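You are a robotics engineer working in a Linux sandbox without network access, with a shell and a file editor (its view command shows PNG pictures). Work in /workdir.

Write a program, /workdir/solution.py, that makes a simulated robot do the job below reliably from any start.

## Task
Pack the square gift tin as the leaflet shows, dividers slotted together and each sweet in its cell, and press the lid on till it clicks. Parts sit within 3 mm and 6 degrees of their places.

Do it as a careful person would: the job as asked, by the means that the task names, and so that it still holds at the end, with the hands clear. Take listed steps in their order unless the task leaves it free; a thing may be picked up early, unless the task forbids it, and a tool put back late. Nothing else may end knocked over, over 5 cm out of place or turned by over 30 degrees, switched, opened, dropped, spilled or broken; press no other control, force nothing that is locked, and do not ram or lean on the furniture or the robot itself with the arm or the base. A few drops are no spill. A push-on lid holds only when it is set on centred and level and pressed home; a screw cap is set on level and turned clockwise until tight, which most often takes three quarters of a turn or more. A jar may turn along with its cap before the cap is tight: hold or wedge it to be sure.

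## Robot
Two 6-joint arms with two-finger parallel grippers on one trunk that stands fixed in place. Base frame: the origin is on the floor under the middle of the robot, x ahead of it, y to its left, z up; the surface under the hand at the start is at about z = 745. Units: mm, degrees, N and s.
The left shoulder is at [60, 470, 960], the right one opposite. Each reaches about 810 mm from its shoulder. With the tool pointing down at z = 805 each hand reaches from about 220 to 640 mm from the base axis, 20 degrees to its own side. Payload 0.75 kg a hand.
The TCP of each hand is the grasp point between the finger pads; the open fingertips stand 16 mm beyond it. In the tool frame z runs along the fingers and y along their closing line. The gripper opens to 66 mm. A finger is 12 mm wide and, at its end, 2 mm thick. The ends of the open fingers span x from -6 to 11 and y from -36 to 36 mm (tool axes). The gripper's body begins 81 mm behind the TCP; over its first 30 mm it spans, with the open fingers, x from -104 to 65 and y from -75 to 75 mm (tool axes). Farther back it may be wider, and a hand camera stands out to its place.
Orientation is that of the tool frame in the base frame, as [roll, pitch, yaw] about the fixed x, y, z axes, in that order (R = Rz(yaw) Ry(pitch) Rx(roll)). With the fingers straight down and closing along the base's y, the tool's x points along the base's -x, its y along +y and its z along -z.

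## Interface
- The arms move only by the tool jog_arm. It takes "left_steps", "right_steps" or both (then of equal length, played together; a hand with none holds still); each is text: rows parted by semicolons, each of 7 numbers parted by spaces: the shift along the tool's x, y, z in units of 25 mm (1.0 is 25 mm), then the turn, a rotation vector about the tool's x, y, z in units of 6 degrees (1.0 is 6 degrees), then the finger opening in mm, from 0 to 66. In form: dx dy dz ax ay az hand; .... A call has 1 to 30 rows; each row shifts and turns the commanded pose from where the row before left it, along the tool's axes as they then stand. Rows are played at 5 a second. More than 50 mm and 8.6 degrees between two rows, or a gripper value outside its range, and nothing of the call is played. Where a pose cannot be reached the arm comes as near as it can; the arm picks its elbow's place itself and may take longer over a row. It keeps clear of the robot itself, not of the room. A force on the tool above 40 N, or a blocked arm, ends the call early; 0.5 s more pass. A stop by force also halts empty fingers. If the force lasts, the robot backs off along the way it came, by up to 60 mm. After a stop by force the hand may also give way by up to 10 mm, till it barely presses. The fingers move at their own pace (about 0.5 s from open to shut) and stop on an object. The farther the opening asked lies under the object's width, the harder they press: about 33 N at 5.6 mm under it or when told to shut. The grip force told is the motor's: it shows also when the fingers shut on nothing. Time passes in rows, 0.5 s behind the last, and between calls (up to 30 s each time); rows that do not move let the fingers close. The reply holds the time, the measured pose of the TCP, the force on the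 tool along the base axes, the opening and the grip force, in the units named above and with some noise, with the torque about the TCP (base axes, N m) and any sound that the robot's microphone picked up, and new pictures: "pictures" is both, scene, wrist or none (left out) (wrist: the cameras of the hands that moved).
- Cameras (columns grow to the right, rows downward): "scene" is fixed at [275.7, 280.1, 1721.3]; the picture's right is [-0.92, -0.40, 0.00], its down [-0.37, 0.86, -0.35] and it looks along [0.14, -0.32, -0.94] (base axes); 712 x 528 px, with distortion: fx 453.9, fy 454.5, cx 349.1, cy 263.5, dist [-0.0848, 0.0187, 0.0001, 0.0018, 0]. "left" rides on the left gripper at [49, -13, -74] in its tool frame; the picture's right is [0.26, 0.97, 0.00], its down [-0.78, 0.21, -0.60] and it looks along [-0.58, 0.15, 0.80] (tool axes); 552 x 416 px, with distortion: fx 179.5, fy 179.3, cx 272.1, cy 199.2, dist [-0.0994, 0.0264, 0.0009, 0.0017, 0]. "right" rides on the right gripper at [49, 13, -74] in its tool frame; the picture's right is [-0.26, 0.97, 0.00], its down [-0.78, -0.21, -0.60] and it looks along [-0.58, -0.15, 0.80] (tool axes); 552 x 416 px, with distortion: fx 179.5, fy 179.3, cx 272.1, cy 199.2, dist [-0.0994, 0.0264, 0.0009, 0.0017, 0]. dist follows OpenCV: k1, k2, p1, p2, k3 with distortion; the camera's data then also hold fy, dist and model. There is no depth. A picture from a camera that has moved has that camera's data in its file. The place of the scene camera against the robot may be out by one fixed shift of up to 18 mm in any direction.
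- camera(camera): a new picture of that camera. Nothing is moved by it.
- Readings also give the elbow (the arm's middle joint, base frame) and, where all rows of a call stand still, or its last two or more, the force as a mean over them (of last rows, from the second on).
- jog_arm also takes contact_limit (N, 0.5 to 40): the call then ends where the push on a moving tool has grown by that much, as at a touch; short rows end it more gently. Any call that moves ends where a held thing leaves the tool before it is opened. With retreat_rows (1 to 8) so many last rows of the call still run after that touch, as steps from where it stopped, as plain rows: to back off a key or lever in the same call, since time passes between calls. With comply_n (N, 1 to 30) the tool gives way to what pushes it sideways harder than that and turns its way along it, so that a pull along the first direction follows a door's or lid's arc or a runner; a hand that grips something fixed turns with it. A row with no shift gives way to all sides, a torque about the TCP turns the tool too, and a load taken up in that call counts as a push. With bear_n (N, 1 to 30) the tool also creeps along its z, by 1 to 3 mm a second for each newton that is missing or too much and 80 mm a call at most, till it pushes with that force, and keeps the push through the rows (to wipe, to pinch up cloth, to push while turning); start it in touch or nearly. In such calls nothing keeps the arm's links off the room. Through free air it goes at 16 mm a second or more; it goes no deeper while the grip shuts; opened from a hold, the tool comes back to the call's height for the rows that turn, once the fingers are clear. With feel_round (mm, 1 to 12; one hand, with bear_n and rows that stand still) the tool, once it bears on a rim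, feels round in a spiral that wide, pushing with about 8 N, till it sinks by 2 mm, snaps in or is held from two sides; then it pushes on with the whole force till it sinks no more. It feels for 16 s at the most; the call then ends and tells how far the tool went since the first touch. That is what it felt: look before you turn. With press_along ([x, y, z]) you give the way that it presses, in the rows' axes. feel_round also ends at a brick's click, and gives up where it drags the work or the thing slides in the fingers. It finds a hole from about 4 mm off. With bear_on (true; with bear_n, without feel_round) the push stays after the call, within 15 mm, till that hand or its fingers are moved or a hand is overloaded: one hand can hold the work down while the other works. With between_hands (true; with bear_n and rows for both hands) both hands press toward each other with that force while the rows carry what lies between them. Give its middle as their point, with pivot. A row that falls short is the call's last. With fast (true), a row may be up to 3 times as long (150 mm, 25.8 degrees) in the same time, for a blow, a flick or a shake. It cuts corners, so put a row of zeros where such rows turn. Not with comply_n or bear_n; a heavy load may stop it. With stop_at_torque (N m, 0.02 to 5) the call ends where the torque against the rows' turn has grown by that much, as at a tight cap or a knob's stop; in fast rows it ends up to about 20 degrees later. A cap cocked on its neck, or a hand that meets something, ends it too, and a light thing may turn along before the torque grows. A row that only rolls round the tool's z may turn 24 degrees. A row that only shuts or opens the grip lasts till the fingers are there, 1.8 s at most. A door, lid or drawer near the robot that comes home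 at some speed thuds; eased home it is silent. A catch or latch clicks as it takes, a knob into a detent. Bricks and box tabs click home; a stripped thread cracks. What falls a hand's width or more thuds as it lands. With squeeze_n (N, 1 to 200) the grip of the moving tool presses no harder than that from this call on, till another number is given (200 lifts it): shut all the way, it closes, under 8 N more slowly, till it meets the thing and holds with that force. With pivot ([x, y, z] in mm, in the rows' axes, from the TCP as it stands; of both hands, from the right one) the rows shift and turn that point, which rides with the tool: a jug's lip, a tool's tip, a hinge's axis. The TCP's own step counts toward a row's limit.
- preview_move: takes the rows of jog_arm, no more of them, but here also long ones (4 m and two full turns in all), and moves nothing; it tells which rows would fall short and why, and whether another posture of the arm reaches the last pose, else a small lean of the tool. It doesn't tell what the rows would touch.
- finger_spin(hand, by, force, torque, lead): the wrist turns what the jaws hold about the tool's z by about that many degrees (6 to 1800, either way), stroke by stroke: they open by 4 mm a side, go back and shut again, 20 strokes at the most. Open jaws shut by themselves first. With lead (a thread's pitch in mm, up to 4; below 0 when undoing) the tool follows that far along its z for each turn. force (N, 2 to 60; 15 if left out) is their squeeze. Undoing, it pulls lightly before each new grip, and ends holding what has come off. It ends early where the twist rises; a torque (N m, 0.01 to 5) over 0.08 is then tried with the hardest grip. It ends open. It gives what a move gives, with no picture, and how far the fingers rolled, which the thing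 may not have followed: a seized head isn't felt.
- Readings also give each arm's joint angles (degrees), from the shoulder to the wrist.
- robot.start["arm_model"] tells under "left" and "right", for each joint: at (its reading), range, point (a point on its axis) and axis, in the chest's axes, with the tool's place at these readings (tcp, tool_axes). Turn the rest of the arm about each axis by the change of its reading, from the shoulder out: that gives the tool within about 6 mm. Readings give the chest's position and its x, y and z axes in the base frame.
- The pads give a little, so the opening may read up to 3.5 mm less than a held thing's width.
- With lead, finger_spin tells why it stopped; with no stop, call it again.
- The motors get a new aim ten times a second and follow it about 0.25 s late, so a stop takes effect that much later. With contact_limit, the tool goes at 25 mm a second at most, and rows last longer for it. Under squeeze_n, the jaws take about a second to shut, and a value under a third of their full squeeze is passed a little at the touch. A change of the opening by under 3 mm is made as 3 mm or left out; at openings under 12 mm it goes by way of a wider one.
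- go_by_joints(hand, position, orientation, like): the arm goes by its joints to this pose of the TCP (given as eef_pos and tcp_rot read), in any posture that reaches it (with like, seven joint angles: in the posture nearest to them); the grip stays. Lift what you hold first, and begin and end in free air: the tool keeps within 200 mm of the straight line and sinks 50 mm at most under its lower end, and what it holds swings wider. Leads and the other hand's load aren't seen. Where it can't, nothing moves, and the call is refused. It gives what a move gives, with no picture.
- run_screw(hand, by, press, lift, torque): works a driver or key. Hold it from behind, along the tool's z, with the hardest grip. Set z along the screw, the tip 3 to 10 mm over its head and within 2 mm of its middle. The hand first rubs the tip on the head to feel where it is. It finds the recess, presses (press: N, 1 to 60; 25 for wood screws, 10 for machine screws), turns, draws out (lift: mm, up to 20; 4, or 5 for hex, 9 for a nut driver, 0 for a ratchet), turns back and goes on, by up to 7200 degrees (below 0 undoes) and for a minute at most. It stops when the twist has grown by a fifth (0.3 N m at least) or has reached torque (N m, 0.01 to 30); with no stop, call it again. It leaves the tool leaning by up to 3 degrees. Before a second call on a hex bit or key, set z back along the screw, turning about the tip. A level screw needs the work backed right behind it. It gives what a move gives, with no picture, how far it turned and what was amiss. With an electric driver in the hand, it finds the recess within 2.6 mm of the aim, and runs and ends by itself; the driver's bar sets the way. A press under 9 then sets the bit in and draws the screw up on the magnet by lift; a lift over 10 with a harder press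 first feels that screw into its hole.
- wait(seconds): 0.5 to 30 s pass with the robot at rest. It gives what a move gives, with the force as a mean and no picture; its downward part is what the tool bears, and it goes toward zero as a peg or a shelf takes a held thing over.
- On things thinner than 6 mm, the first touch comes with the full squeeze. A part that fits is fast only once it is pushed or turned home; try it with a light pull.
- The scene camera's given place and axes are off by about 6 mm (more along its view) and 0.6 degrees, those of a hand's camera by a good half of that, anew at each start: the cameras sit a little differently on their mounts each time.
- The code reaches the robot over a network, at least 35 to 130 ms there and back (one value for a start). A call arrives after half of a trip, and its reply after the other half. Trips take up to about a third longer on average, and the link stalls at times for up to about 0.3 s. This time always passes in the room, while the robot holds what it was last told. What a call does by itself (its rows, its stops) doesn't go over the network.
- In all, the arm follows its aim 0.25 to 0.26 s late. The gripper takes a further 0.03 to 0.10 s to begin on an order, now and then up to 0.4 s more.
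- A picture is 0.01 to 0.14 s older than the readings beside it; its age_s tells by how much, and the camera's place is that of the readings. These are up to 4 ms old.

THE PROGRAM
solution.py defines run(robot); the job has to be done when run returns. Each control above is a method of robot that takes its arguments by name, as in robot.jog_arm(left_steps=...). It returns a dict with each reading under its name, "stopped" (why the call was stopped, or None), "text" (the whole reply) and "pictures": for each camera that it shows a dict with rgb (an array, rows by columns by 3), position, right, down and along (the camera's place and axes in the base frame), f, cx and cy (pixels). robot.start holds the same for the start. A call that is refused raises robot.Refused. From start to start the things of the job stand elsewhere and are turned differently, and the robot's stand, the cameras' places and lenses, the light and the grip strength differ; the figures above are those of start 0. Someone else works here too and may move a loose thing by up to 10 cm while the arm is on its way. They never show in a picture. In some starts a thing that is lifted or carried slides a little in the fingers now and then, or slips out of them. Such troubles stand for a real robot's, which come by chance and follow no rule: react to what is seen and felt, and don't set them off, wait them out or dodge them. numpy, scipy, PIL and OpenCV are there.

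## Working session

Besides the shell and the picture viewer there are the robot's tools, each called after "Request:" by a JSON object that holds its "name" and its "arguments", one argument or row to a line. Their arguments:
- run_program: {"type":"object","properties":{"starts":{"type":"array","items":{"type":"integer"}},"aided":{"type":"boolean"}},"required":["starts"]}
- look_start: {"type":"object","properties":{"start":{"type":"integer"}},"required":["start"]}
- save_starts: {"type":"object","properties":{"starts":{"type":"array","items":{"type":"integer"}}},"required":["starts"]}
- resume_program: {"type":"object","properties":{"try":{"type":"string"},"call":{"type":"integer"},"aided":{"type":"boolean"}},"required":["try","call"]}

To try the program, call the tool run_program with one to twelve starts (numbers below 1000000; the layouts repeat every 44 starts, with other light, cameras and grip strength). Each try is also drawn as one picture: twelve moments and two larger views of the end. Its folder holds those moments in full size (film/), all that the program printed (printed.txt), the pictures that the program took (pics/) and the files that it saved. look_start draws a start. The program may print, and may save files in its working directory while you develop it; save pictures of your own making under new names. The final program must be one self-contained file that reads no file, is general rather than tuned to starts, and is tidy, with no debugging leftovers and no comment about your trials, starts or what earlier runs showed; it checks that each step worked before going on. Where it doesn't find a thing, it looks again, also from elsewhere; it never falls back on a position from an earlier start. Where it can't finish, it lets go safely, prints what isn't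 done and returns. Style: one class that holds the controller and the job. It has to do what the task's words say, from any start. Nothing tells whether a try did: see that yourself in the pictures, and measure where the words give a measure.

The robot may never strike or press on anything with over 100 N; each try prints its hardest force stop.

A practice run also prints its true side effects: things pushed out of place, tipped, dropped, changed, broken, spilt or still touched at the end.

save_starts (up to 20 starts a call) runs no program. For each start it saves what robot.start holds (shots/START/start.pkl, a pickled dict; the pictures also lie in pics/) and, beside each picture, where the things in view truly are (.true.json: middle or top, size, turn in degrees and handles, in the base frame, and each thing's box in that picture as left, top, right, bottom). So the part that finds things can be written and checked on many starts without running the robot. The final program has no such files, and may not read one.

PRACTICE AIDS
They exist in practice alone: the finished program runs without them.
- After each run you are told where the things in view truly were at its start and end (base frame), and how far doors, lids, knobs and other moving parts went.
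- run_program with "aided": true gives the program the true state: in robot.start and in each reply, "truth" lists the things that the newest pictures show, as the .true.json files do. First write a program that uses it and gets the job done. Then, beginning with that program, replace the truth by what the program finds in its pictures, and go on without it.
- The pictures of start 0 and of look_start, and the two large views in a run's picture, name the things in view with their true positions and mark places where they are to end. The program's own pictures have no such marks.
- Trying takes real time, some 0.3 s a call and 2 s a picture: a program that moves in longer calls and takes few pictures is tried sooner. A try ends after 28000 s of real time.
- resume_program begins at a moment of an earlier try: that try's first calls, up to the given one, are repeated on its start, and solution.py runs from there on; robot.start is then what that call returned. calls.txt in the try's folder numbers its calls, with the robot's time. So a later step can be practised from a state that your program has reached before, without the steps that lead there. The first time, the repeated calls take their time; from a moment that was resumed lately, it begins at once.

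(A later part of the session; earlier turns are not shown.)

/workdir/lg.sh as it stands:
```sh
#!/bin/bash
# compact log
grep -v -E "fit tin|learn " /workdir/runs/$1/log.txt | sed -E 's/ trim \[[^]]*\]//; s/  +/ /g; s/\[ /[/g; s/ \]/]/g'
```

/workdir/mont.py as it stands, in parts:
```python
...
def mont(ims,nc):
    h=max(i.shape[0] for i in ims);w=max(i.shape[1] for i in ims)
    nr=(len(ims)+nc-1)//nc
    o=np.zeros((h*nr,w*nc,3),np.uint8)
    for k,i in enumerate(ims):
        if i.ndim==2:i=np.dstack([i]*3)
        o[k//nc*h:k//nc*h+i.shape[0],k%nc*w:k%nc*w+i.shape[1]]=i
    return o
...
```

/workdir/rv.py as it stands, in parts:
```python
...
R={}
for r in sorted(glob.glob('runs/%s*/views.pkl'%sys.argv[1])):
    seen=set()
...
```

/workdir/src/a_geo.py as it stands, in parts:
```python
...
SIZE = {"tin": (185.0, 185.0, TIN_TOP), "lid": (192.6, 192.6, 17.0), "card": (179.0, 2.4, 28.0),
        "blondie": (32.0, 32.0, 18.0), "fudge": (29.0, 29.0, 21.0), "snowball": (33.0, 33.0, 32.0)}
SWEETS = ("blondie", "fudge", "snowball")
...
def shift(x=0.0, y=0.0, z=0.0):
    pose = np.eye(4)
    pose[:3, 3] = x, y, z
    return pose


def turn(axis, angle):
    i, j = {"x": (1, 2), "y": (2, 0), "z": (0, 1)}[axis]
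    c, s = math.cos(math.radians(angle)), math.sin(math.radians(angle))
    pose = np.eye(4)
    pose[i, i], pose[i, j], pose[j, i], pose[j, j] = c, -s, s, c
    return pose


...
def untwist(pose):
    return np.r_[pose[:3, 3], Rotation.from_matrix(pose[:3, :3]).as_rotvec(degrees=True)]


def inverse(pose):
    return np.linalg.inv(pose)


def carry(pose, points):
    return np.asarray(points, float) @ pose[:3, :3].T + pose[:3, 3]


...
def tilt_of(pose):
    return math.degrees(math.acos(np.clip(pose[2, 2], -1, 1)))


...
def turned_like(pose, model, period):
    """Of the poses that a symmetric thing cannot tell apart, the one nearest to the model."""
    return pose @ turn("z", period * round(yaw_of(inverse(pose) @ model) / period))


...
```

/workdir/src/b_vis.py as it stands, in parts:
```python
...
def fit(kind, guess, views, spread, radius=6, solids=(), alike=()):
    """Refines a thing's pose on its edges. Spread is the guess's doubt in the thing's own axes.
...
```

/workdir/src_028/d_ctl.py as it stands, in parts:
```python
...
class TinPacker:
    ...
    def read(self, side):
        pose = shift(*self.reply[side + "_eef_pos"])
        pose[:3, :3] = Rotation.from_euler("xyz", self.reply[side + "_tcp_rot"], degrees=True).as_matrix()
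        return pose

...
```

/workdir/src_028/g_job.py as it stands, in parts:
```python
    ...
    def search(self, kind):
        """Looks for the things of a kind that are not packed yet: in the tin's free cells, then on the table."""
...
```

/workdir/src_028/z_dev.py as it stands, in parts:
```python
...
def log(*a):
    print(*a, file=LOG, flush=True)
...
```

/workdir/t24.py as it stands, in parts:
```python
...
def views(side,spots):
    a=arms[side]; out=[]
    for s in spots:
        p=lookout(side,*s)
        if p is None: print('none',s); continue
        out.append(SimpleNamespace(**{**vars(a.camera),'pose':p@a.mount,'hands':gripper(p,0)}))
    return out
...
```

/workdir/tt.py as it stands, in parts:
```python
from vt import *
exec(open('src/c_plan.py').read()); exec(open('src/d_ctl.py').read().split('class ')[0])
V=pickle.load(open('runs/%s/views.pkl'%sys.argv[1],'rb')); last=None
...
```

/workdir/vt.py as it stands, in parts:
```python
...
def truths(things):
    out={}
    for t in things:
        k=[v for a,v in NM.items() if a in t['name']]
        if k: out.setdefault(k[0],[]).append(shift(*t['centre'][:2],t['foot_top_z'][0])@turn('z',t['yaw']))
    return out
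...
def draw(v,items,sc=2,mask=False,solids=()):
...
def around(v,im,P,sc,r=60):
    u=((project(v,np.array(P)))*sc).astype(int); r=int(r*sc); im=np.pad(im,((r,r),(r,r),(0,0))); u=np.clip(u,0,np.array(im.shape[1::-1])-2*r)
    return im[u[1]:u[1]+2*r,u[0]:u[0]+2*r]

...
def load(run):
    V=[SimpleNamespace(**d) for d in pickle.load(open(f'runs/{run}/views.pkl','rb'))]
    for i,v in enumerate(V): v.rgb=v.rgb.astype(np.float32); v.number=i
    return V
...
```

```bash
cd /workdir; cat > bias.py <<'E'
import re,glob,sys,numpy as np,pickle
np.set_printoptions(precision=2,suppress=True,linewidth=170)
R=[]
for f in sorted(sum((glob.glob('runs/%s*/log.txt'%a) for a in sys.argv[1:]),[])):
    cur=None; tyaw=0
    for l in open(f):
        b=[x.replace(',',' ').split() for x in re.findall(r'\[([^]]*)\]',l)]; w=l.split()
        if 'fit tin' in l:
            tyaw=float(l.split(']')[2].split()[0]); tp=np.array(b[1],float)
        if 'PICK' in l:
            m=re.search(r'lean (\S+) roll (\S+) (\S+)',l)
            cur=dict(run=f[5:-8],side=w[1],kind=w[2],stop=np.array(b[1],float),lean=float(m[1]),roll=float(m[3])) if w[2] in('fudge','blondie','snowball') else None
        if not cur: continue
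        if 'follow' in l: cur['yaw']=float(b[1][2]); cur['t0']=tp; cur['tip']=np.array(b[2],float); cur['rel']=False
        if ' move ' in l and 'yaw' in cur and not cur['rel']: cur['miss']=np.array(b[1],float); cur['z']=float(b[0][2]); cur['F']=np.array(b[3],float); cur['call']=w[0]
        if ' fingers ' in l and 'yaw' in cur: cur['rel']=True
        if 'OFFSET' in l and 'miss' in cur:
            pl=np.array(b[0],float); o=np.array(b[1],float)[:2]+pl[:2]-cur['stop']
            rot=lambda a,v:np.array([[np.cos(a),np.sin(a)],[-np.sin(a),np.cos(a)]])@v[:2]
            a=np.radians(round(cur['yaw']/15)*15); cur['o']=rot(a,o); cur['out']=rot(a,cur['stop'])/60
            cur['m']=rot(a+np.radians(tyaw),cur['miss']); cur['dt']=rot(a+np.radians(tyaw),tp-cur['t0']); cur['up']=pl[2]>10
            R.append(cur); cur=None
pickle.dump(R,open('/tmp/bias.pkl','wb'))
def show(name,S):
    if len(S)<3: return
    sg=lambda r:np.array([1,np.sign(r['out'][1]) if abs(r['out'][1])>.3 else 1])
    g=lambda k:np.array([r[k]*sg(r) for r in S])
    print('%-40s n%3d off'%(name,len(S)),g('o').mean(0),g('o').std(0),'miss',g('m').mean(0),g('m').std(0),'res sd',(g('o')-g('m')).std(0),'tin',g('dt').mean(0),g('dt').std(0),'z %.1f'%np.mean([r['z']+r['miss'][2]-749 for r in S]))
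for kind in('blondie','fudge','snowball'):
  for side in('left','right'):
    S=[r for r in R if r['kind']==kind and r['side']==side and np.linalg.norm(r['o'])<6]
    if kind=='blondie':
        for up in(0,1): show(f'{kind} {side} up{up}',[r for r in S if r['up']==up])
    else:
        for ox in(-1,0,1):
            for oy in(0,1): show(f'{kind} {side} wallx {ox} wally {oy}',[r for r in S if round(r['out'][0]*.9)==ox and abs(round(r['out'][1]*.9))==oy])
E
python bias.py 025 026 028 029
```

```text
blondie left up0                         n 21 off [-1.1  -0.59] [0.63 0.42] miss [-0.18 -0.09] [0.42 0.39] res sd [0.54 0.26] tin [0.11 0.13] [0.33 0.22] z 12.3
blondie left up1                         n 35 off [-0.27 -0.41] [1.39 0.56] miss [ 0.08 -0.14] [0.39 0.4 ] res sd [1.44 0.42] tin [0.07 0.06] [0.28 0.24] z 31.6
blondie right up0                        n 60 off [-1.18  0.21] [0.69 0.43] miss [-0.06 -0.04] [0.4 0.4] res sd [0.57 0.32] tin [ 0.07 -0.02] [0.29 0.32] z 11.6
blondie right up1                        n 62 off [-0.3   0.13] [1.54 0.69] miss [-0.08 -0.07] [0.38 0.44] res sd [1.56 0.52] tin [ 0.04 -0.03] [0.34 0.27] z 30.9
fudge left wallx -1 wally 1              n 57 off [-0.59 -1.08] [0.49 0.62] miss [-0.04 -0.  ] [0.36 0.38] res sd [0.34 0.53] tin [ 0.06 -0.32] [0.35 0.66] z 16.5
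fudge left wallx 1 wally 1               n  9 off [-0.47 -0.52] [0.46 0.67] miss [0.02 0.13] [0.55 0.39] res sd [0.44 0.7 ] tin [ 0.02 -0.52] [0.24 0.73] z 16.5
fudge right wallx -1 wally 0             n 33 off [0.02 0.11] [0.6  0.59] miss [ 0.1  -0.02] [0.36 0.39] res sd [0.56 0.48] tin [ 0.   -0.04] [0.25 0.39] z 12.9
fudge right wallx -1 wally 1             n147 off [-0.54 -0.93] [0.55 0.61] miss [-0.02 -0.06] [0.4 0.4] res sd [0.38 0.61] tin [ 0.   -0.06] [0.26 0.55] z 15.4
fudge right wallx 1 wally 1              n 32 off [-0.44 -0.77] [0.85 0.67] miss [0.02 0.01] [0.56 0.42] res sd [0.54 0.56] tin [-0.01 -0.43] [0.5  0.73] z 15.0
snowball left wallx -1 wally 0           n 21 off [0.66 0.12] [0.67 0.46] miss [-0.03  0.06] [0.42 0.33] res sd [0.61 0.4 ] tin [0.09 0.02] [0.25 0.2 ] z 12.2
snowball left wallx 1 wally 0            n 11 off [-0.36  0.1 ] [1.02 0.52] miss [-0.01 -0.18] [0.45 0.43] res sd [1.07 0.54] tin [ 0.23 -0.18] [0.45 0.47] z 12.2
snowball right wallx -1 wally 0          n110 off [ 0.59 -0.06] [0.67 0.55] miss [ 0.03 -0.01] [0.42 0.46] res sd [0.57 0.49] tin [ 0.03 -0.07] [0.22 0.33] z 12.5
snowball right wallx 1 wally 0           n 84 off [-0.35 -0.32] [0.94 0.75] miss [ 0.02 -0.07] [0.82 0.49] res sd [0.91 0.6 ] tin [-0.04  0.03] [0.44 0.38] z 13.6
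```

```bash
cd /workdir && cat > /tmp/a.py <<'E'
import pickle,numpy as np
np.set_printoptions(precision=2,suppress=True,linewidth=170)
R=pickle.load(open('/tmp/bias.pkl','rb'))
for kind,up in(('blondie',0),('blondie',1),('fudge',0),('snowball',0)):
  for side in ('left','right'):
    S=[r for r in R if r['kind']==kind and r['up']==up and r['side']==side and np.linalg.norm(r['o'])<6]
    T=np.array([r['tip'] for r in S]); e=np.array([r['o']-r['m'] for r in S]); L=np.array([r['lean'] for r in S]); W=np.array([r['out'] for r in S]); ro=np.array([r['roll'] for r in S])
    print(kind,up,side,len(S),'tip',T.mean(0),T.std(0),'err',e.mean(0),e.std(0))
    for k in (0,1):
        A=np.c_[np.ones(len(S)),T-T.mean(0),L/10,W,ro/6]; c=np.linalg.lstsq(A,e[:,k],rcond=None)[0]; print('    ','xy'[k],'= 1,tx,ty,tz,lean/10,wx,wy,roll/6',c,'%.2f'%(e[:,k]-A@c).std())
E
python /tmp/a.py
```

```text
blondie 0 left 21 tip [-0.6  -0.27 11.75] [0.59 0.12 1.78] err [-0.92 -0.5 ] [0.54 0.26]
     x = 1,tx,ty,tz,lean/10,wx,wy,roll/6 [-0.79  0.21  2.1   0.08 -0.92  0.    0.    0.  ] 0.34
     y = 1,tx,ty,tz,lean/10,wx,wy,roll/6 [-0.56  0.25  0.95  0.07  0.49  0.    0.    0.  ] 0.21
blondie 0 right 60 tip [ 0.02  0.25 10.6 ] [0.84 0.17 2.21] err [-1.12  0.24] [0.57 0.32]
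     x = 1,tx,ty,tz,lean/10,wx,wy,roll/6 [-0.78  0.25 -0.04  0.01 -0.51  0.    0.    0.  ] 0.43
     y = 1,tx,ty,tz,lean/10,wx,wy,roll/6 [ 0.32  0.11  0.7  -0.02 -0.11  0.    0.    0.  ] 0.29
blondie 1 left 35 tip [ 0.05 -0.26 10.6 ] [0.52 0.15 0.86] err [-0.35 -0.27] [1.44 0.42]
     x = 1,tx,ty,tz,lean/10,wx,wy,roll/6 [-1.13  0.33 -2.53 -0.48  2.97  0.    0.    0.  ] 1.26
     y = 1,tx,ty,tz,lean/10,wx,wy,roll/6 [-0.29  0.01 -0.06 -0.05  0.08  0.    0.    0.  ] 0.42
blondie 1 right 62 tip [ 0.42  0.21 10.07] [0.59 0.14 1.28] err [-0.22  0.2 ] [1.56 0.52]
     x = 1,tx,ty,tz,lean/10,wx,wy,roll/6 [-0.49  0.44 -2.06 -0.44  0.43  0.    0.    0.  ] 1.39
     y = 1,tx,ty,tz,lean/10,wx,wy,roll/6 [ 0.39  0.1   1.12 -0.07 -0.32  0.    0.    0.  ] 0.46
fudge 0 left 66 tip [ 0.06 -0.36 14.32] [0.51 0.16 1.13] err [-0.54 -0.74] [0.36 0.91]
     x = 1,tx,ty,tz,lean/10,wx,wy,roll/6 [-0.52 -0.05  0.04 -0.07 -0.09  0.02 -0.   -0.  ] 0.35
     y = 1,tx,ty,tz,lean/10,wx,wy,roll/6 [ 0.08  0.28 -0.24 -0.01 -1.08  0.23 -0.49 -0.49] 0.53
fudge 0 right 212 tip [-0.18  0.31 13.31] [0.7  0.15 1.45] err [-0.44  0.  ] [0.47 0.98]
     x = 1,tx,ty,tz,lean/10,wx,wy,roll/6 [-0.67  0.09 -0.32 -0.04  0.37 -0.18  0.19 -0.21] 0.42
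     y = 1,tx,ty,tz,lean/10,wx,wy,roll/6 [ 0.01  0.02 -0.27 -0.05 -0.11 -0.08 -0.62 -0.27] 0.58
snowball 0 left 32 tip [ 0.44 -0.02 10.96] [0.51 0.11 1.04] err [0.33 0.14] [0.94 0.46]
     x = 1,tx,ty,tz,lean/10,wx,wy,roll/6 [ 0.49 -0.05 -0.26 -0.15 -0.79 -0.19 -1.72 -1.72] 0.66
     y = 1,tx,ty,tz,lean/10,wx,wy,roll/6 [ 0.1   0.39  0.27 -0.05  0.25  0.05  0.04  0.04] 0.40
snowball 0 right 194 tip [-0.19  0.07 11.92] [0.82 0.13 1.12] err [0.16 0.05] [0.87 0.56]
     x = 1,tx,ty,tz,lean/10,wx,wy,roll/6 [ 0.5   0.09 -0.5  -0.04 -0.59 -0.14 -0.11  0.03] 0.68
     y = 1,tx,ty,tz,lean/10,wx,wy,roll/6 [-0.1  -0.09  0.22 -0.05  0.22  0.   -1.4   0.11] 0.46
```

```bash
cd /workdir && python - <<'E'
s=open('bias.py').read()
s=s.replace("    cur=None; tyaw=0\n","    cur=None; tyaw=0; lastat={}\n")
s=s.replace("        if not cur: continue\n","""        if not cur and 'OFFSET' in l and tuple(b[0]) in lastat:
            r=lastat.pop(tuple(b[0])); r['rev']=rot(r['a'],np.array(b[1],float))
        if not cur: continue
""")
s=s.replace("R.append(cur); cur=None","R.append(cur); cur['a']=a; lastat[tuple(b[0])]=cur; cur=None")
s=s.replace("    print('%-40s n%3d","    D=np.array([(r['rev']-r['o'])*sg(r) for r in S if 'rev' in r] or [[0,0]])\n    print('%-34s n%3d")
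s=s.replace("'miss',g('m').mean(0),g('m').std(0),","'review-judge',D.mean(0),D.std(0),")
open('bias.py','w').write(s)
E
python bias.py 028 029
```

```text
blondie left up0                   n  6 off [-0.79 -0.37] [0.39 0.42] review-judge [0.41 0.23] [0.22 0.18] res sd [0.22 0.19] tin [-0.05  0.14] [0.27 0.19] z 12.0
blondie left up1                   n 10 off [-0.12 -0.15] [1.36 0.38] review-judge [-0.44  0.13] [0.25 0.28] res sd [1.45 0.29] tin [-0.07  0.04] [0.14 0.12] z 31.4
blondie right up0                  n 33 off [-1.17  0.22] [0.66 0.45] review-judge [ 0.31 -0.16] [0.35 0.23] res sd [0.48 0.35] tin [ 0.08 -0.01] [0.29 0.32] z 11.6
blondie right up1                  n 35 off [-0.38  0.41] [1.37 0.53] review-judge [-0.45 -0.25] [0.16 0.23] res sd [1.46 0.42] tin [ 0.12 -0.04] [0.31 0.25] z 30.9
fudge left wallx -1 wally 1        n 30 off [-0.69 -1.03] [0.49 0.74] review-judge [-0.66  0.08] [0.4  0.15] res sd [0.31 0.6 ] tin [ 0.02 -0.46] [0.27 0.69] z 16.4
fudge left wallx 1 wally 1         n  5 off [-0.51 -0.85] [0.51 0.25] review-judge [0.01 0.22] [0.26 0.03] res sd [0.38 0.39] tin [ 0.04 -0.28] [0.31 0.41] z 16.5
fudge right wallx -1 wally 0       n 16 off [0.07 0.21] [0.53 0.7 ] review-judge [0. 0.] [0. 0.] res sd [0.57 0.46] tin [ 0.09 -0.01] [0.22 0.28] z 12.8
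fudge right wallx -1 wally 1       n 80 off [-0.62 -0.97] [0.57 0.7 ] review-judge [-0.63  0.14] [0.25 0.2 ] res sd [0.37 0.74] tin [ 0.01 -0.11] [0.29 0.65] z 15.6
fudge right wallx 1 wally 1        n 17 off [-0.45 -0.82] [0.72 0.69] review-judge [-0.18  0.13] [0.25 0.13] res sd [0.55 0.6 ] tin [-0.   -0.42] [0.58 0.81] z 14.8
snowball left wallx -1 wally 0     n  7 off [0.61 0.33] [0.63 0.45] review-judge [-1.24 -0.21] [0.31 0.32] res sd [0.39 0.26] tin [-0.03  0.  ] [0.18 0.13] z 12.1
snowball left wallx 1 wally 0      n  3 off [0.59 0.21] [0.54 0.25] review-judge [0.07 0.26] [0.11 0.43] res sd [0.17 0.23] tin [0.07 0.06] [0.41 0.04] z 10.3
snowball right wallx -1 wally 0    n 53 off [ 0.64 -0.09] [0.58 0.6 ] review-judge [-0.57  0.12] [0.21 0.21] res sd [0.54 0.49] tin [-0.01 -0.05] [0.21 0.3 ] z 12.5
snowball right wallx 1 wally 0     n 45 off [-0.46 -0.33] [0.82 0.66] review-judge [-0.04  0.06] [0.25 0.23] res sd [0.73 0.52] tin [0.05 0.02] [0.38 0.32] z 13.3
```

```bash
cd /workdir && cat > rv2.py <<'E'
from vt import *
exec(open('src/c_plan.py').read()); exec(open('src/d_ctl.py').read().split('class ')[0])
import glob,re
np.set_printoptions(precision=2,suppress=True,linewidth=170)
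E={}; worst=[]
for r in sorted(sum((glob.glob('runs/%s*/views.pkl'%a) for a in sys.argv[1:]),[])):
    V=pickle.load(open(r,'rb')); L=open(r.replace('views.pkl','log.txt')).read().split('\n'); fin={}
    for l in L:
        b=[x.replace(',',' ').split() for x in re.findall(r'\[([^]]*)\]',l)]; w=l.split()
        if 'fit tin' in l and len(b[0])>4: tyaw=float(l.split(']')[2].split()[0])
        if ' fit ' in l and 'fit tin' not in l: vs=list(map(int,b[0]))
        if 'OFFSET' in l and w[1]!='card' and len(vs)>4: fin[tuple(map(float,b[0]))]=(w[1],np.array(b[1],float),vs,tyaw)
    for pl,(k,o,vs,tyaw) in fin.items():
        tr=[t for v in vs for t in V[v]['truth']]; tin=truths(tr)['tin'][0]; tin=turned_like(tin,turn('z',tyaw),90)
        for t in tr:
            p=carry(inverse(tin),(*t['centre'][:2],t['foot_top_z'][0]))-pl
            if k in t['name'] and np.linalg.norm(p)<8:
                e=o[:2]-p[:2]; out=np.array(pl[:2])/(np.linalg.norm(pl[:2])+1e-9)
                E.setdefault((k,pl[2]),[]).append([*(turn('z',tyaw)[:2,:2]@e),e@out,np.hypot(*o[:2]),np.hypot(*p[:2])]); break
    worst.append(max(np.hypot(*o[:2]) for _,o,_,_ in fin.values()))
for k,e in E.items(): e=np.array(e); print(k,len(e),'base x,y, outward, |review|, |true|',e.mean(0),e.std(0))
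print(np.sort(worst))
E
python rv2.py 028 029
```

```text
('blondie', 4.0) 24 base x,y, outward, |review|, |true| [0.05 0.04 0.   0.71 0.96] [0.47 0.41 0.   0.43 0.71]
('blondie', 22.0) 24 base x,y, outward, |review|, |true| [0.01 0.08 0.   1.05 0.93] [0.36 0.37 0.   0.67 0.77]
('fudge', 4.0) 96 base x,y, outward, |review|, |true| [-0.05  0.01  0.39  1.32  1.41] [0.51 0.55 0.42 0.46 0.59]
('snowball', 4.0) 96 base x,y, outward, |review|, |true| [-0.09  0.12  0.23  0.84  1.03] [0.47 0.51 0.44 0.45 0.55]
[1.38 1.49 1.56 1.56 1.58 1.59 1.61 1.63 1.75 1.82 1.86 1.87 1.88 1.95 2.03 2.06 2.06 2.07 2.1  2.1  2.21 2.33 2.35 2.46]
```

```bash
cd /workdir && python bias.py 025 026 028 029 >/dev/null; cat > /tmp/a.py <<'E'
import pickle,numpy as np
R=pickle.load(open('/tmp/bias.pkl','rb'))
S=[r for r in R if r['kind']=='blondie' and r['up']]
S.sort(key=lambda r:r['o'][0]-r['m'][0])
print(np.round([r['o'][0]-r['m'][0] for r in S],1))
for r in S[:6]+S[-8:]: print(r['run'],r['call'],r['side'][0],r['lean'],'e %.1f'%(r['o'][0]-r['m'][0]),r['tip'],'air %.1f'%(r['z']+r['miss'][2]-767-r['tip'][2]),r['miss'],r['dt'].round(1))
E
python /tmp/a.py; ./lg.sh 028_start104 | grep -m3 -B16 "OFFSET blondie \[0. 0. 22" | cut -c1-150 | tail -36
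```

```text
[-3.1 -3.  -3.  -3.  -2.9 -2.7 -2.7 -2.6 -2.5 -2.5 -2.3 -2.2 -2.2 -2.2
 -2.2 -2.2 -1.9 -1.9 -1.9 -1.9 -1.7 -1.6 -1.5 -1.5 -1.5 -1.2 -1.2 -1.2
 -1.1 -1.1 -1.1 -1.  -1.  -1.  -1.  -1.  -1.  -0.9 -0.7 -0.6 -0.6 -0.5
 -0.5 -0.5 -0.5 -0.4 -0.4 -0.2 -0.2 -0.1 -0.1  0.1  0.2  0.2  0.2  0.3
  0.3  0.4  0.4  0.4  0.4  0.5  0.5  0.6  0.6  0.6  0.7  0.7  0.8  0.8
  0.8  0.8  0.9  0.9  1.   1.   1.   1.1  1.2  1.3  1.3  1.3  1.3  1.4
  1.4  1.4  1.5  1.6  1.6  1.7  1.7  2.   2.   2.   2.   2.3  4.2]
026_start74 #345 r 8.0 e -3.1 [-0.9   0.39  9.16] air 2.1 [-0.1 -0.4 -0.9] [-0.2 -0.2]
029_start107 #314 r 12.0 e -3.0 [0.41 0.42 9.32] air 2.9 [0.4 0.2 0.8] [-0.1 -0.3]
029_start107 #336 l 0.0 e -3.0 [ 0.34 -0.11  9.69] air 2.8 [-0.2 -0.3  0.2] [ 0.1 -0.1]
029_start112 #369 r 4.0 e -3.0 [ 0.51  0.08 10.01] air 3.9 [-0.4 -0.   1.4] [0.  0.4]
025_start90 #323 r 16.0 e -2.9 [ 1.15  0.53 11.82] air 1.9 [-0.5 -0.7 -0.3] [-0.3  0.3]
028_start104 #414 r 4.0 e -2.7 [-1.02  0.16 12.59] air 4.0 [0.5 0.2 0.4] [-0.1 -0. ]
028_start100 #353 r 12.0 e 1.7 [-0.21  0.25  9.31] air 4.0 [-0.2  0.2  1.5] [-0.6  0.1]
029_start113 #391 r 4.0 e 1.7 [0.26 0.22 9.43] air 3.3 [ 0.1 -0.5  0.5] [-0.1  0.2]
026_start88 #335 r 4.0 e 2.0 [0.21 0.09 9.37] air 3.6 [ 0.  -0.3  0.2] [-0.2  0.1]
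029_start106 #358 r 8.0 e 2.0 [-0.31  0.31  9.72] air 1.7 [-0.7 -0.1 -0.9] [-0.3  0. ]
026_start69 #325 r 4.0 e 2.0 [0.67 0.18 9.73] air 3.4 [ 0.7 -0.4  0.5] [-0.2  0. ]
025_start62 #352 r 8.0 e 2.0 [ 1.09  0.21 10.4 ] air 2.2 [ 0.7  0.2 -0.4] [-1.   0.6]
028_start101 #352 r 16.0 e 2.3 [0.05 0.09 9.43] air 3.7 [ 0.7 -0.3  0.5] [-0.2  0.1]
026_start57 #370 r 16.0 e 4.2 [1.07 0.12 7.76] air 3.8 [0.2 0.6 0.8] [-0.4  0.2]
--
 #340 move r [345.5 -21.2 792.6] miss [-0.2 -0.4 1.9] F [1.2, 2.2, -0.4] gap 38.5
 fit blondie [117] at [345.9 -20.8 767.3] 89.4 d [0.4 -0.4 -0.2 -0. -0. -0.1] n 42 0.95
 #342 move r [345.9 -20.8 776.8] miss [-0. -0.2 0.5] F [1.7, 1.9, -0.4] gap 38.5
 #343 fingers r (0,) {} 31.5 3.5
 #344 move r [345.7 -21.4 825.4] miss [-0.1 0.2 -0.9] F [2.4, 2.1, -1.0] gap 31.5
 #345 move r [345.9 -22.9 825.5] miss [1.5 0.3 -0.9] F [4.4, 6.1, -0.9] gap 31.5
 fit blondie [118] at [347.8 -21.2 813.9] 88.7 d [0.8 -0.3 -0.3 -0.3 -3.9 -0.4] n 35 0.97
 follow blondie in tin [1.57 -1.77 68.5] [-0.31 -4.08 -0.44] tip [-0.68 0.25 10.8]
 #347 move r [345.7 -23.4 798.2] miss [0. -0.7 0.8] F [-3.0, -5.0, -0.5] gap 31.5
 fit blondie [119] at [346. -23.6 788.] 89.3 d [-0.1 0.1 -0.2 0.2 0.2 0.3] n 31 1.00
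 follow blondie in tin [-1.24 -0.25 42.44] [0.34 0.43 0.1] tip [-0.62 0.24 11.01]
 #349 move r [345.5 -23. 785.5] miss [0.2 1. -0.2] F [2.9, 5.2, -0.7] gap 31.5
 #350 move r [345.5 -23. 781.5] miss [-0.1 -0.3 -0.1] F [0.5, 2.6, -1.0] gap 31.5
 #351 fingers r (35.5,) {} 35.4 0.1
 #352 move r [345.7 -23.7 815.] miss [0.9 0.6 -0.3] F [1.1, 2.3, -1.0] gap 35.4
 fit blondie [120] at [345.8 -24.2 767.4] 89.1 d [-1.8 -0.1 -0.1 0. -0. -0.1] n 43 1.00
 OFFSET blondie [0. 0. 22.] [-2.48 0.58 0.03 0.04 0.11 -0.08]
--
 #360 move r [345.1 -24.7 792.3] miss [0.6 0.4 1.6] F [1.2, 2.6, 0.2] gap 38.5
 fit blondie [122] at [345.6 -24.7 767.] 89.2 d [-0. -0.4 -0.3 0. -0. 0.] n 44 0.98
 #362 move r [345.6 -24.7 776.5] miss [-0.2 -0. 1.1] F [-1.6, -1.4, -0.3] gap 38.5
 #363 fingers r (0,) {} 31.5 4.7
 #364 move r [345.5 -25.3 826.] miss [0.6 -0.2 -0.2] F [2.2, 2.9, -0.5] gap 31.5
 #365 move r [346.4 -22.3 826.4] miss [-0.4 -1.8 -0.4] F [-2.9, -3.2, -0.5] gap 31.5
 fit blondie [123] at [346.2 -22.9 814.8] 89.9 d [0.8 -0.2 -0.2 -0.5 -3.7 0.5] n 35 1.00
 follow blondie in tin [-0.11 -0.14 69.66] [-0.33 -3.41 0.68] tip [-0.58 0.11 11.31]
 #367 move r [345.9 -23.4 798.4] miss [0.1 -2. 0.4] F [-2.5, -5.7, -1.4] gap 31.5
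 fit blondie [124] at [346.1 -24.9 787.4] 89.1 d [-0. 0. -0.2 0.3 0. -0.1] n 31 1.00
 follow blondie in tin [-2.1 -0.06 41.95] [0.28 0.28 -0.11] tip [-0.54 0.12 11.46]
 #369 move r [346. -23.4 785.9] miss [0.5 -1. -0.3] F [0.0, 0.0, -0.6] gap 31.5
 #370 move r [346. -23.4 781.9] miss [0.1 -0.3 -0.1] F [1.8, 3.6, -0.1] gap 31.5
 #371 fingers r (35.5,) {} 35.4 0.0
 #372 move r [346.4 -23.7 815.] miss [0.8 0.2 0.8] F [1.4, 1.8, -0.7] gap 35.4
 fit blondie [125] at [346. -24.1 767.4] 88.8 d [-1.2 0. -0. -0. -0. -0.4] n 31 1.00
 OFFSET blondie [0. 0. 22.] [-1.53 -0.25 -0.08 -0. 0.01 -0.43]
```

```bash
cd /workdir && cat > /tmp/a.py <<'E'
from vt import *
import glob
np.set_printoptions(precision=1,suppress=True,linewidth=170)
O={}
for r in sorted(glob.glob('runs/02[89]*/views.pkl')):
    V=pickle.load(open(r,'rb')); n=0
    for v in V:
        if 'set_sweet/follow' in v['tag'] or 'follow/look_at_tin' in v['tag']:
            f=[f for f in v['fits'] if f[0] in SWEETS]
            if not f: continue
            k=f[0][0]; p=v['pose']@f[0][1]; g=v['pose']@f[0][2]; c=carry(p,(0,0,SIZE[k][2]/2))
            t=[t for t in v['truth'] if k in t['name'] and np.linalg.norm(t['centre']-c)<14]
            pit=lambda p:np.degrees(np.arcsin(-p[2,0]))
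            if t: O.setdefault((k,p[2,3]>800),[]).append((pit(g),pit(p),tilt_of(g),tilt_of(p),t[0]['tilt'],np.degrees(np.arcsin(g[2,1]))))
for k,a in sorted(O.items()):
    a=np.array(a); a=a[np.abs(a[:,5])<1.2]; print(k,len(a),'pitch guess, fit; tilt guess, fit, true',a.mean(0)[:5],a.std(0)[:5],np.bincount(a[:,4].astype(int)))
E
PYTHONPATH=.:$PYTHONPATH python /tmp/a.py
```

```text
('blondie', np.False_) 75 pitch guess, fit; tilt guess, fit, true [ 0.  -0.1  0.2  0.5  3.7] [0.3 0.5 0.2 0.4 0.8] [ 0  2  1 22 42  8]
('blondie', np.True_) 75 pitch guess, fit; tilt guess, fit, true [ 0.1 -3.6  0.2  3.6  0.2] [0.2 0.8 0.1 0.9 0.4] [60 15]
('fudge', np.False_) 14 pitch guess, fit; tilt guess, fit, true [0.1 0.5 0.2 0.7 1.7] [0.2 0.6 0.1 0.6 0.9] [0 7 5 1 1]
('fudge', np.True_) 14 pitch guess, fit; tilt guess, fit, true [0.1 3.5 0.3 3.9 0.3] [0.2 2.8 0.1 2.3 0.5] [10  4]
('snowball', np.False_) 86 pitch guess, fit; tilt guess, fit, true [-0.2 -1.4  0.4  1.5  3.4] [1.  1.5 1.  1.5 2.4] [ 1 22 24  9  2  5  6 14  2  1]
('snowball', np.True_) 84 pitch guess, fit; tilt guess, fit, true [ 0.1 -3.3  0.2  3.3  0.4] [0.1 2.6 0.1 2.6 0.9] [66 13  0  3  1  1]
```

```bash
cd /workdir && cat > /tmp/a.py <<'E'
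from vt import *
import glob
np.set_printoptions(precision=2,suppress=True,linewidth=170)
O={}
for r in sorted(glob.glob('runs/02[89]*/views.pkl')):
    V=pickle.load(open(r,'rb')); n=0
    for v in V:
        if 'follow/look_at_tin' in v['tag']:
            f=[f for f in v['fits'] if f[0] in SWEETS]
            if not f: continue
            k=f[0][0]; p=v['pose']@f[0][1]; g=v['pose']@f[0][2]; mid=(0,0,{'fudge':12.8}.get(k,SIZE[k][2]/2)); c=carry(p,mid)
            t=[t for t in v['truth'] if k in t['name'] and np.linalg.norm(t['centre']-c)<16]
            if not t or p[2,3]<800: continue
            tin=v['pose']@v['fits'][0][1]; tt=turned_like(truths(v['truth'])['tin'][0],tin,90); ct=carry(tin@inverse(tt),t[0]['centre'])
            w=SimpleNamespace(**{**v,'rgb':v['rgb'].astype(np.float32)})
            for name,sp in(('loose',(3,1,2.5,1.5,3,3)),('tight',(3,1,2.5,.3,.3,3))):
                q=fit(k,g,[w],sp,14); O.setdefault((k,name),[]).append([*(np.array(mid)-carry(inverse(q.pose),ct)),*untwist(inverse(g)@q.pose),q.share])
for k,a in sorted(O.items()):
    a=np.array(a); print(k,len(a),'err',a.mean(0)[:3],a.std(0)[:3],'d',a.mean(0)[3:],a.std(0)[3:])
E
PYTHONPATH=.:$PYTHONPATH python /tmp/a.py
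```

```text
('blondie', 'loose') 75 err [ 0.43 -0.07 -1.  ] [0.6  0.5  0.46] d [ 0.64 -0.16 -0.27 -0.2  -3.71  0.03  0.89] [0.54 0.23 1.18 0.39 0.81 0.42 0.09]
('blondie', 'tight') 75 err [ 0.05  0.08 -0.3 ] [0.88 0.53 0.79] d [-0.37  0.03  0.38 -0.01 -0.16  0.54  0.82] [0.78 0.28 1.27 0.03 0.11 1.28 0.17]
('fudge', 'loose') 145 err [ 1.27 -0.1  -1.74] [0.63 0.63 0.55] d [-0.01 -0.18 -0.33  0.01  2.   -0.04  0.71] [0.52 0.36 1.34 1.16 2.31 0.65 0.17]
('fudge', 'tight') 145 err [ 1.   -0.09 -1.68] [0.53 0.63 0.6 ] d [ 0.22 -0.17 -0.24 -0.    0.04  0.02  0.69] [0.52 0.31 1.3  0.05 0.08 0.93 0.15]
('snowball', 'loose') 108 err [-0.34  0.07  0.63] [0.64 0.56 0.6 ] d [ 1.31 -0.13  0.52 -0.37 -4.16  0.    0.84] [1.28 0.17 0.72 0.33 2.73 0.   0.07]
('snowball', 'tight') 108 err [-0.98  0.2   1.07] [0.79 0.55 0.56] d [-0.46  0.09  0.9  -0.01 -0.02 -0.    0.72] [0.75 0.15 0.67 0.01 0.01 0.   0.07]
```

```bash
cd /workdir && cat vt.py; cat > /tmp/b.py <<'E'
from vt import *
import glob
H=[]
for r in sorted(glob.glob('runs/02[89]*/views.pkl')):
    V=pickle.load(open(r,'rb')); n=0
    for v in V:
        if 'follow/look_at_tin' in v['tag']:
            f=[f for f in v['fits'] if f[0] in SWEETS]
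            if not f: continue
            k=f[0][0]; p=v['pose']@f[0][1]; g=v['pose']@f[0][2]; mid=(0,0,{'fudge':12.8}.get(k,SIZE[k][2]/2)); c=carry(p,mid)
            t=[t for t in v['truth'] if k in t['name'] and np.linalg.norm(t['centre']-c)<16]
            if not t or p[2,3]<800: continue
            tin=v['pose']@v['fits'][0][1]; tt=turned_like(truths(v['truth'])['tin'][0],tin,90); ct=carry(tin@inverse(tt),t[0]['centre'])
            H.append(dict(k=k,v={a:b for a,b in v.items() if a not in('truth','fits')},g=g,true=shift(*(ct-carry(g,mid)))@g,p=p,t=t[0]))
pickle.dump(H,open('/tmp/held.pkl','wb'))
ims=[]
for k in SWEETS:
    for h in [h for h in H if h['k']==k][3::17][:4]:
        w=SimpleNamespace(**{**h['v'],'rgb':h['v']['rgb'].astype(np.float32)}); q=fit(k,h['g'],[w],(3,1,2.5,.3,.3,3),14)
        ims.append(around(w,draw(w,[(k,q.pose)],4),carry(q.pose,(0,0,10)),4,48)); print(h['t']['size'],h['t']['foot_top_z'],h['t']['centre'])
cv2.imwrite('v/a.png',mont(ims,4))
E
PYTHONPATH=.:$PYTHONPATH python /tmp/b.py
```

```text
from dv import *
import json,time
exec(open('src/a_geo.py').read()+open('src/b_vis.py').read())
NM={'gift':'tin','lid':'lid','divider':'card','fudge':'fudge','snow':'snowball','blond':'blondie'}
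def truths(things):
    out={}
    for t in things:
        k=[v for a,v in NM.items() if a in t['name']]
        if k: out.setdefault(k[0],[]).append(shift(*t['centre'][:2],t['foot_top_z'][0])@turn('z',t['yaw']))
    return out
def truth(s): return truths(json.load(open(f'shots/{s}/pics/000_scene.true.json'))['things'])
def calviews(s,tags):
    CAL=pickle.load(open('cal5.pkl','rb')); out=[]
    for e in pics(f'runs/006_start{s}'):
        if e['tag'] in tags:
            h=e['cam']; v=make_view(e['pic']); c=CAL[s,h]; M=np.eye(4); M[:3,3],M[:3,:3]=c['m']; sg=-1 if h=='left' else 1
            q=joints_for(h,v.pose@inverse(M))+c['x'][:6]*[sg,1,1,sg,1,sg]; M[:3,3],M[:3,:3]=c['true']; v.tool=tool_pose(h,q); v.raw=v.pose; v.pose=v.tool@M
            v.gap=e['read'][h+'_finger_gap']; v.hands=gripper(v.tool,v.gap); v.side=h; out.append(v)
    return out
def draw(v,items,sc=2,mask=False,solids=()):
    im=cv2.resize(v.rgb[:,:,::-1].astype(np.uint8),None,fx=sc,fy=sc,interpolation=cv2.INTER_CUBIC)
    if mask:
        h,w=v.rgb.shape[:2]; g=np.stack(np.meshgrid(np.arange(w),np.arange(h)),-1).reshape(-1,1,2).astype(float)
        K=np.array([[v.focal[0],0,v.centre[0]],[0,v.focal[1],v.centre[1]],[0,0,1]]); u=cv2.undistortPoints(g,K,np.array(v.dist))[:,0]
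        m=blocked(v.pose[:3,3],carry(v.pose,np.c_[u,np.ones(len(u))]*300),v.hands).reshape(h,w).astype(np.uint8)
        cv2.drawContours(im,cv2.findContours(cv2.resize(m,None,fx=sc,fy=sc),cv2.RETR_LIST,cv2.CHAIN_APPROX_NONE)[0],-1,(0,255,0),1)
    for it in items:
        k,p=it[:2]; col=it[2] if len(it)>2 else (255,255,0)
        for e in EDGES[k](carry(inverse(p),v.pose[:3,3])):
            X=carry(p,e[1]); X=X[~blocked(v.pose[:3,3],X,[*v.hands,*solids] if k!='finger' else [])]
            for u in project(v,X):
                if abs(u).max()<2000: cv2.circle(im,tuple(np.round(((u+.5)*sc-.5)*16).astype(int).tolist()),14,col,-1,cv2.LINE_AA,4)
    return im
def around(v,im,P,sc,r=60):
    u=((project(v,np.array(P)))*sc).astype(int); r=int(r*sc); im=np.pad(im,((r,r),(r,r),(0,0))); u=np.clip(u,0,np.array(im.shape[1::-1])-2*r)
    return im[u[1]:u[1]+2*r,u[0]:u[0]+2*r]

def rect(v,pose,xr,yr,res=4,grid=10):
    xs=np.arange(xr[0],xr[1],1/res);ys=np.arange(yr[1],yr[0],-1/res)
    G=np.stack(np.meshgrid(xs,ys,[0]),-1)[:,:,0]
    im=cv2.remap(v.rgb,project(v,carry(pose,G)).astype(np.float32),None,cv2.INTER_CUBIC).clip(0,255).astype(np.uint8)[:,:,::-1].copy()
    if grid:
        for x in range(-300,300,grid):
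            for y in range(-300,300,grid):
                cv2.circle(im,(int(round((x-xr[0])*res)),int(round((yr[1]-y)*res))),2 if x==0 or y==0 else 1,(255,255,0),-1)
    return im

def load(run):
    V=[SimpleNamespace(**d) for d in pickle.load(open(f'runs/{run}/views.pkl','rb'))]
    for i,v in enumerate(V): v.rgb=v.rgb.astype(np.float32); v.number=i
    return V
def bgr(v,sc=1): return cv2.resize(v.rgb[:,:,::-1].astype(np.uint8),None,fx=sc,fy=sc,interpolation=cv2.INTER_AREA if sc<1 else cv2.INTER_CUBIC)
def label(im,t): im=im.copy(); cv2.putText(im,str(t),(4,16),0,.5,(0,0,0),3); cv2.putText(im,str(t),(4,16),0,.5,(255,255,0),1); return im
S8=[1, 6, 11, 15, 18, 19, 20, 26, 2, 13, 27, 30]
def shown(v,sc=1,mask=False,guess=False,kinds=None):
    it=[(k,v.pose@g,(255,0,255)) for k,p,g in v.fits if guess and (not kinds or k in kinds)]+[(k,v.pose@p) for k,p,g in v.fits if not kinds or k in kinds]
    return label(draw(v,it,sc,mask),'%d #%d %s'%(v.number,v.call,v.tag))
[32.0, 32.0, 18.0] [813.0, 831.0] [407.0, 35.0, 822.0]
[32.0, 32.0, 18.0] [818.0, 836.0] [338.0, 37.0, 827.0]
[32.0, 32.0, 18.0] [813.0, 832.0] [376.0, 7.0, 823.0]
[32.0, 32.0, 18.0] [816.0, 834.0] [381.0, 34.0, 825.0]
[29.0, 29.0, 26.0] [815.0, 843.0] [347.0, 94.0, 829.0]
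[29.0, 29.0, 26.0] [815.0, 843.0] [391.0, -49.0, 829.0]
[29.0, 29.0, 26.0] [816.0, 842.0] [319.0, 13.0, 829.0]
[29.0, 29.0, 26.0] [817.0, 845.0] [372.0, -146.0, 831.0]
[34.0, 34.0, 32.0] [813.0, 847.0] [469.0, 35.0, 830.0]
[34.0, 34.0, 32.0] [813.0, 845.0] [333.0, -49.0, 829.0]
[34.0, 34.0, 32.0] [814.0, 846.0] [280.0, -27.0, 830.0]
[34.0, 34.0, 32.0] [815.0, 847.0] [434.0, 8.0, 831.0]
```

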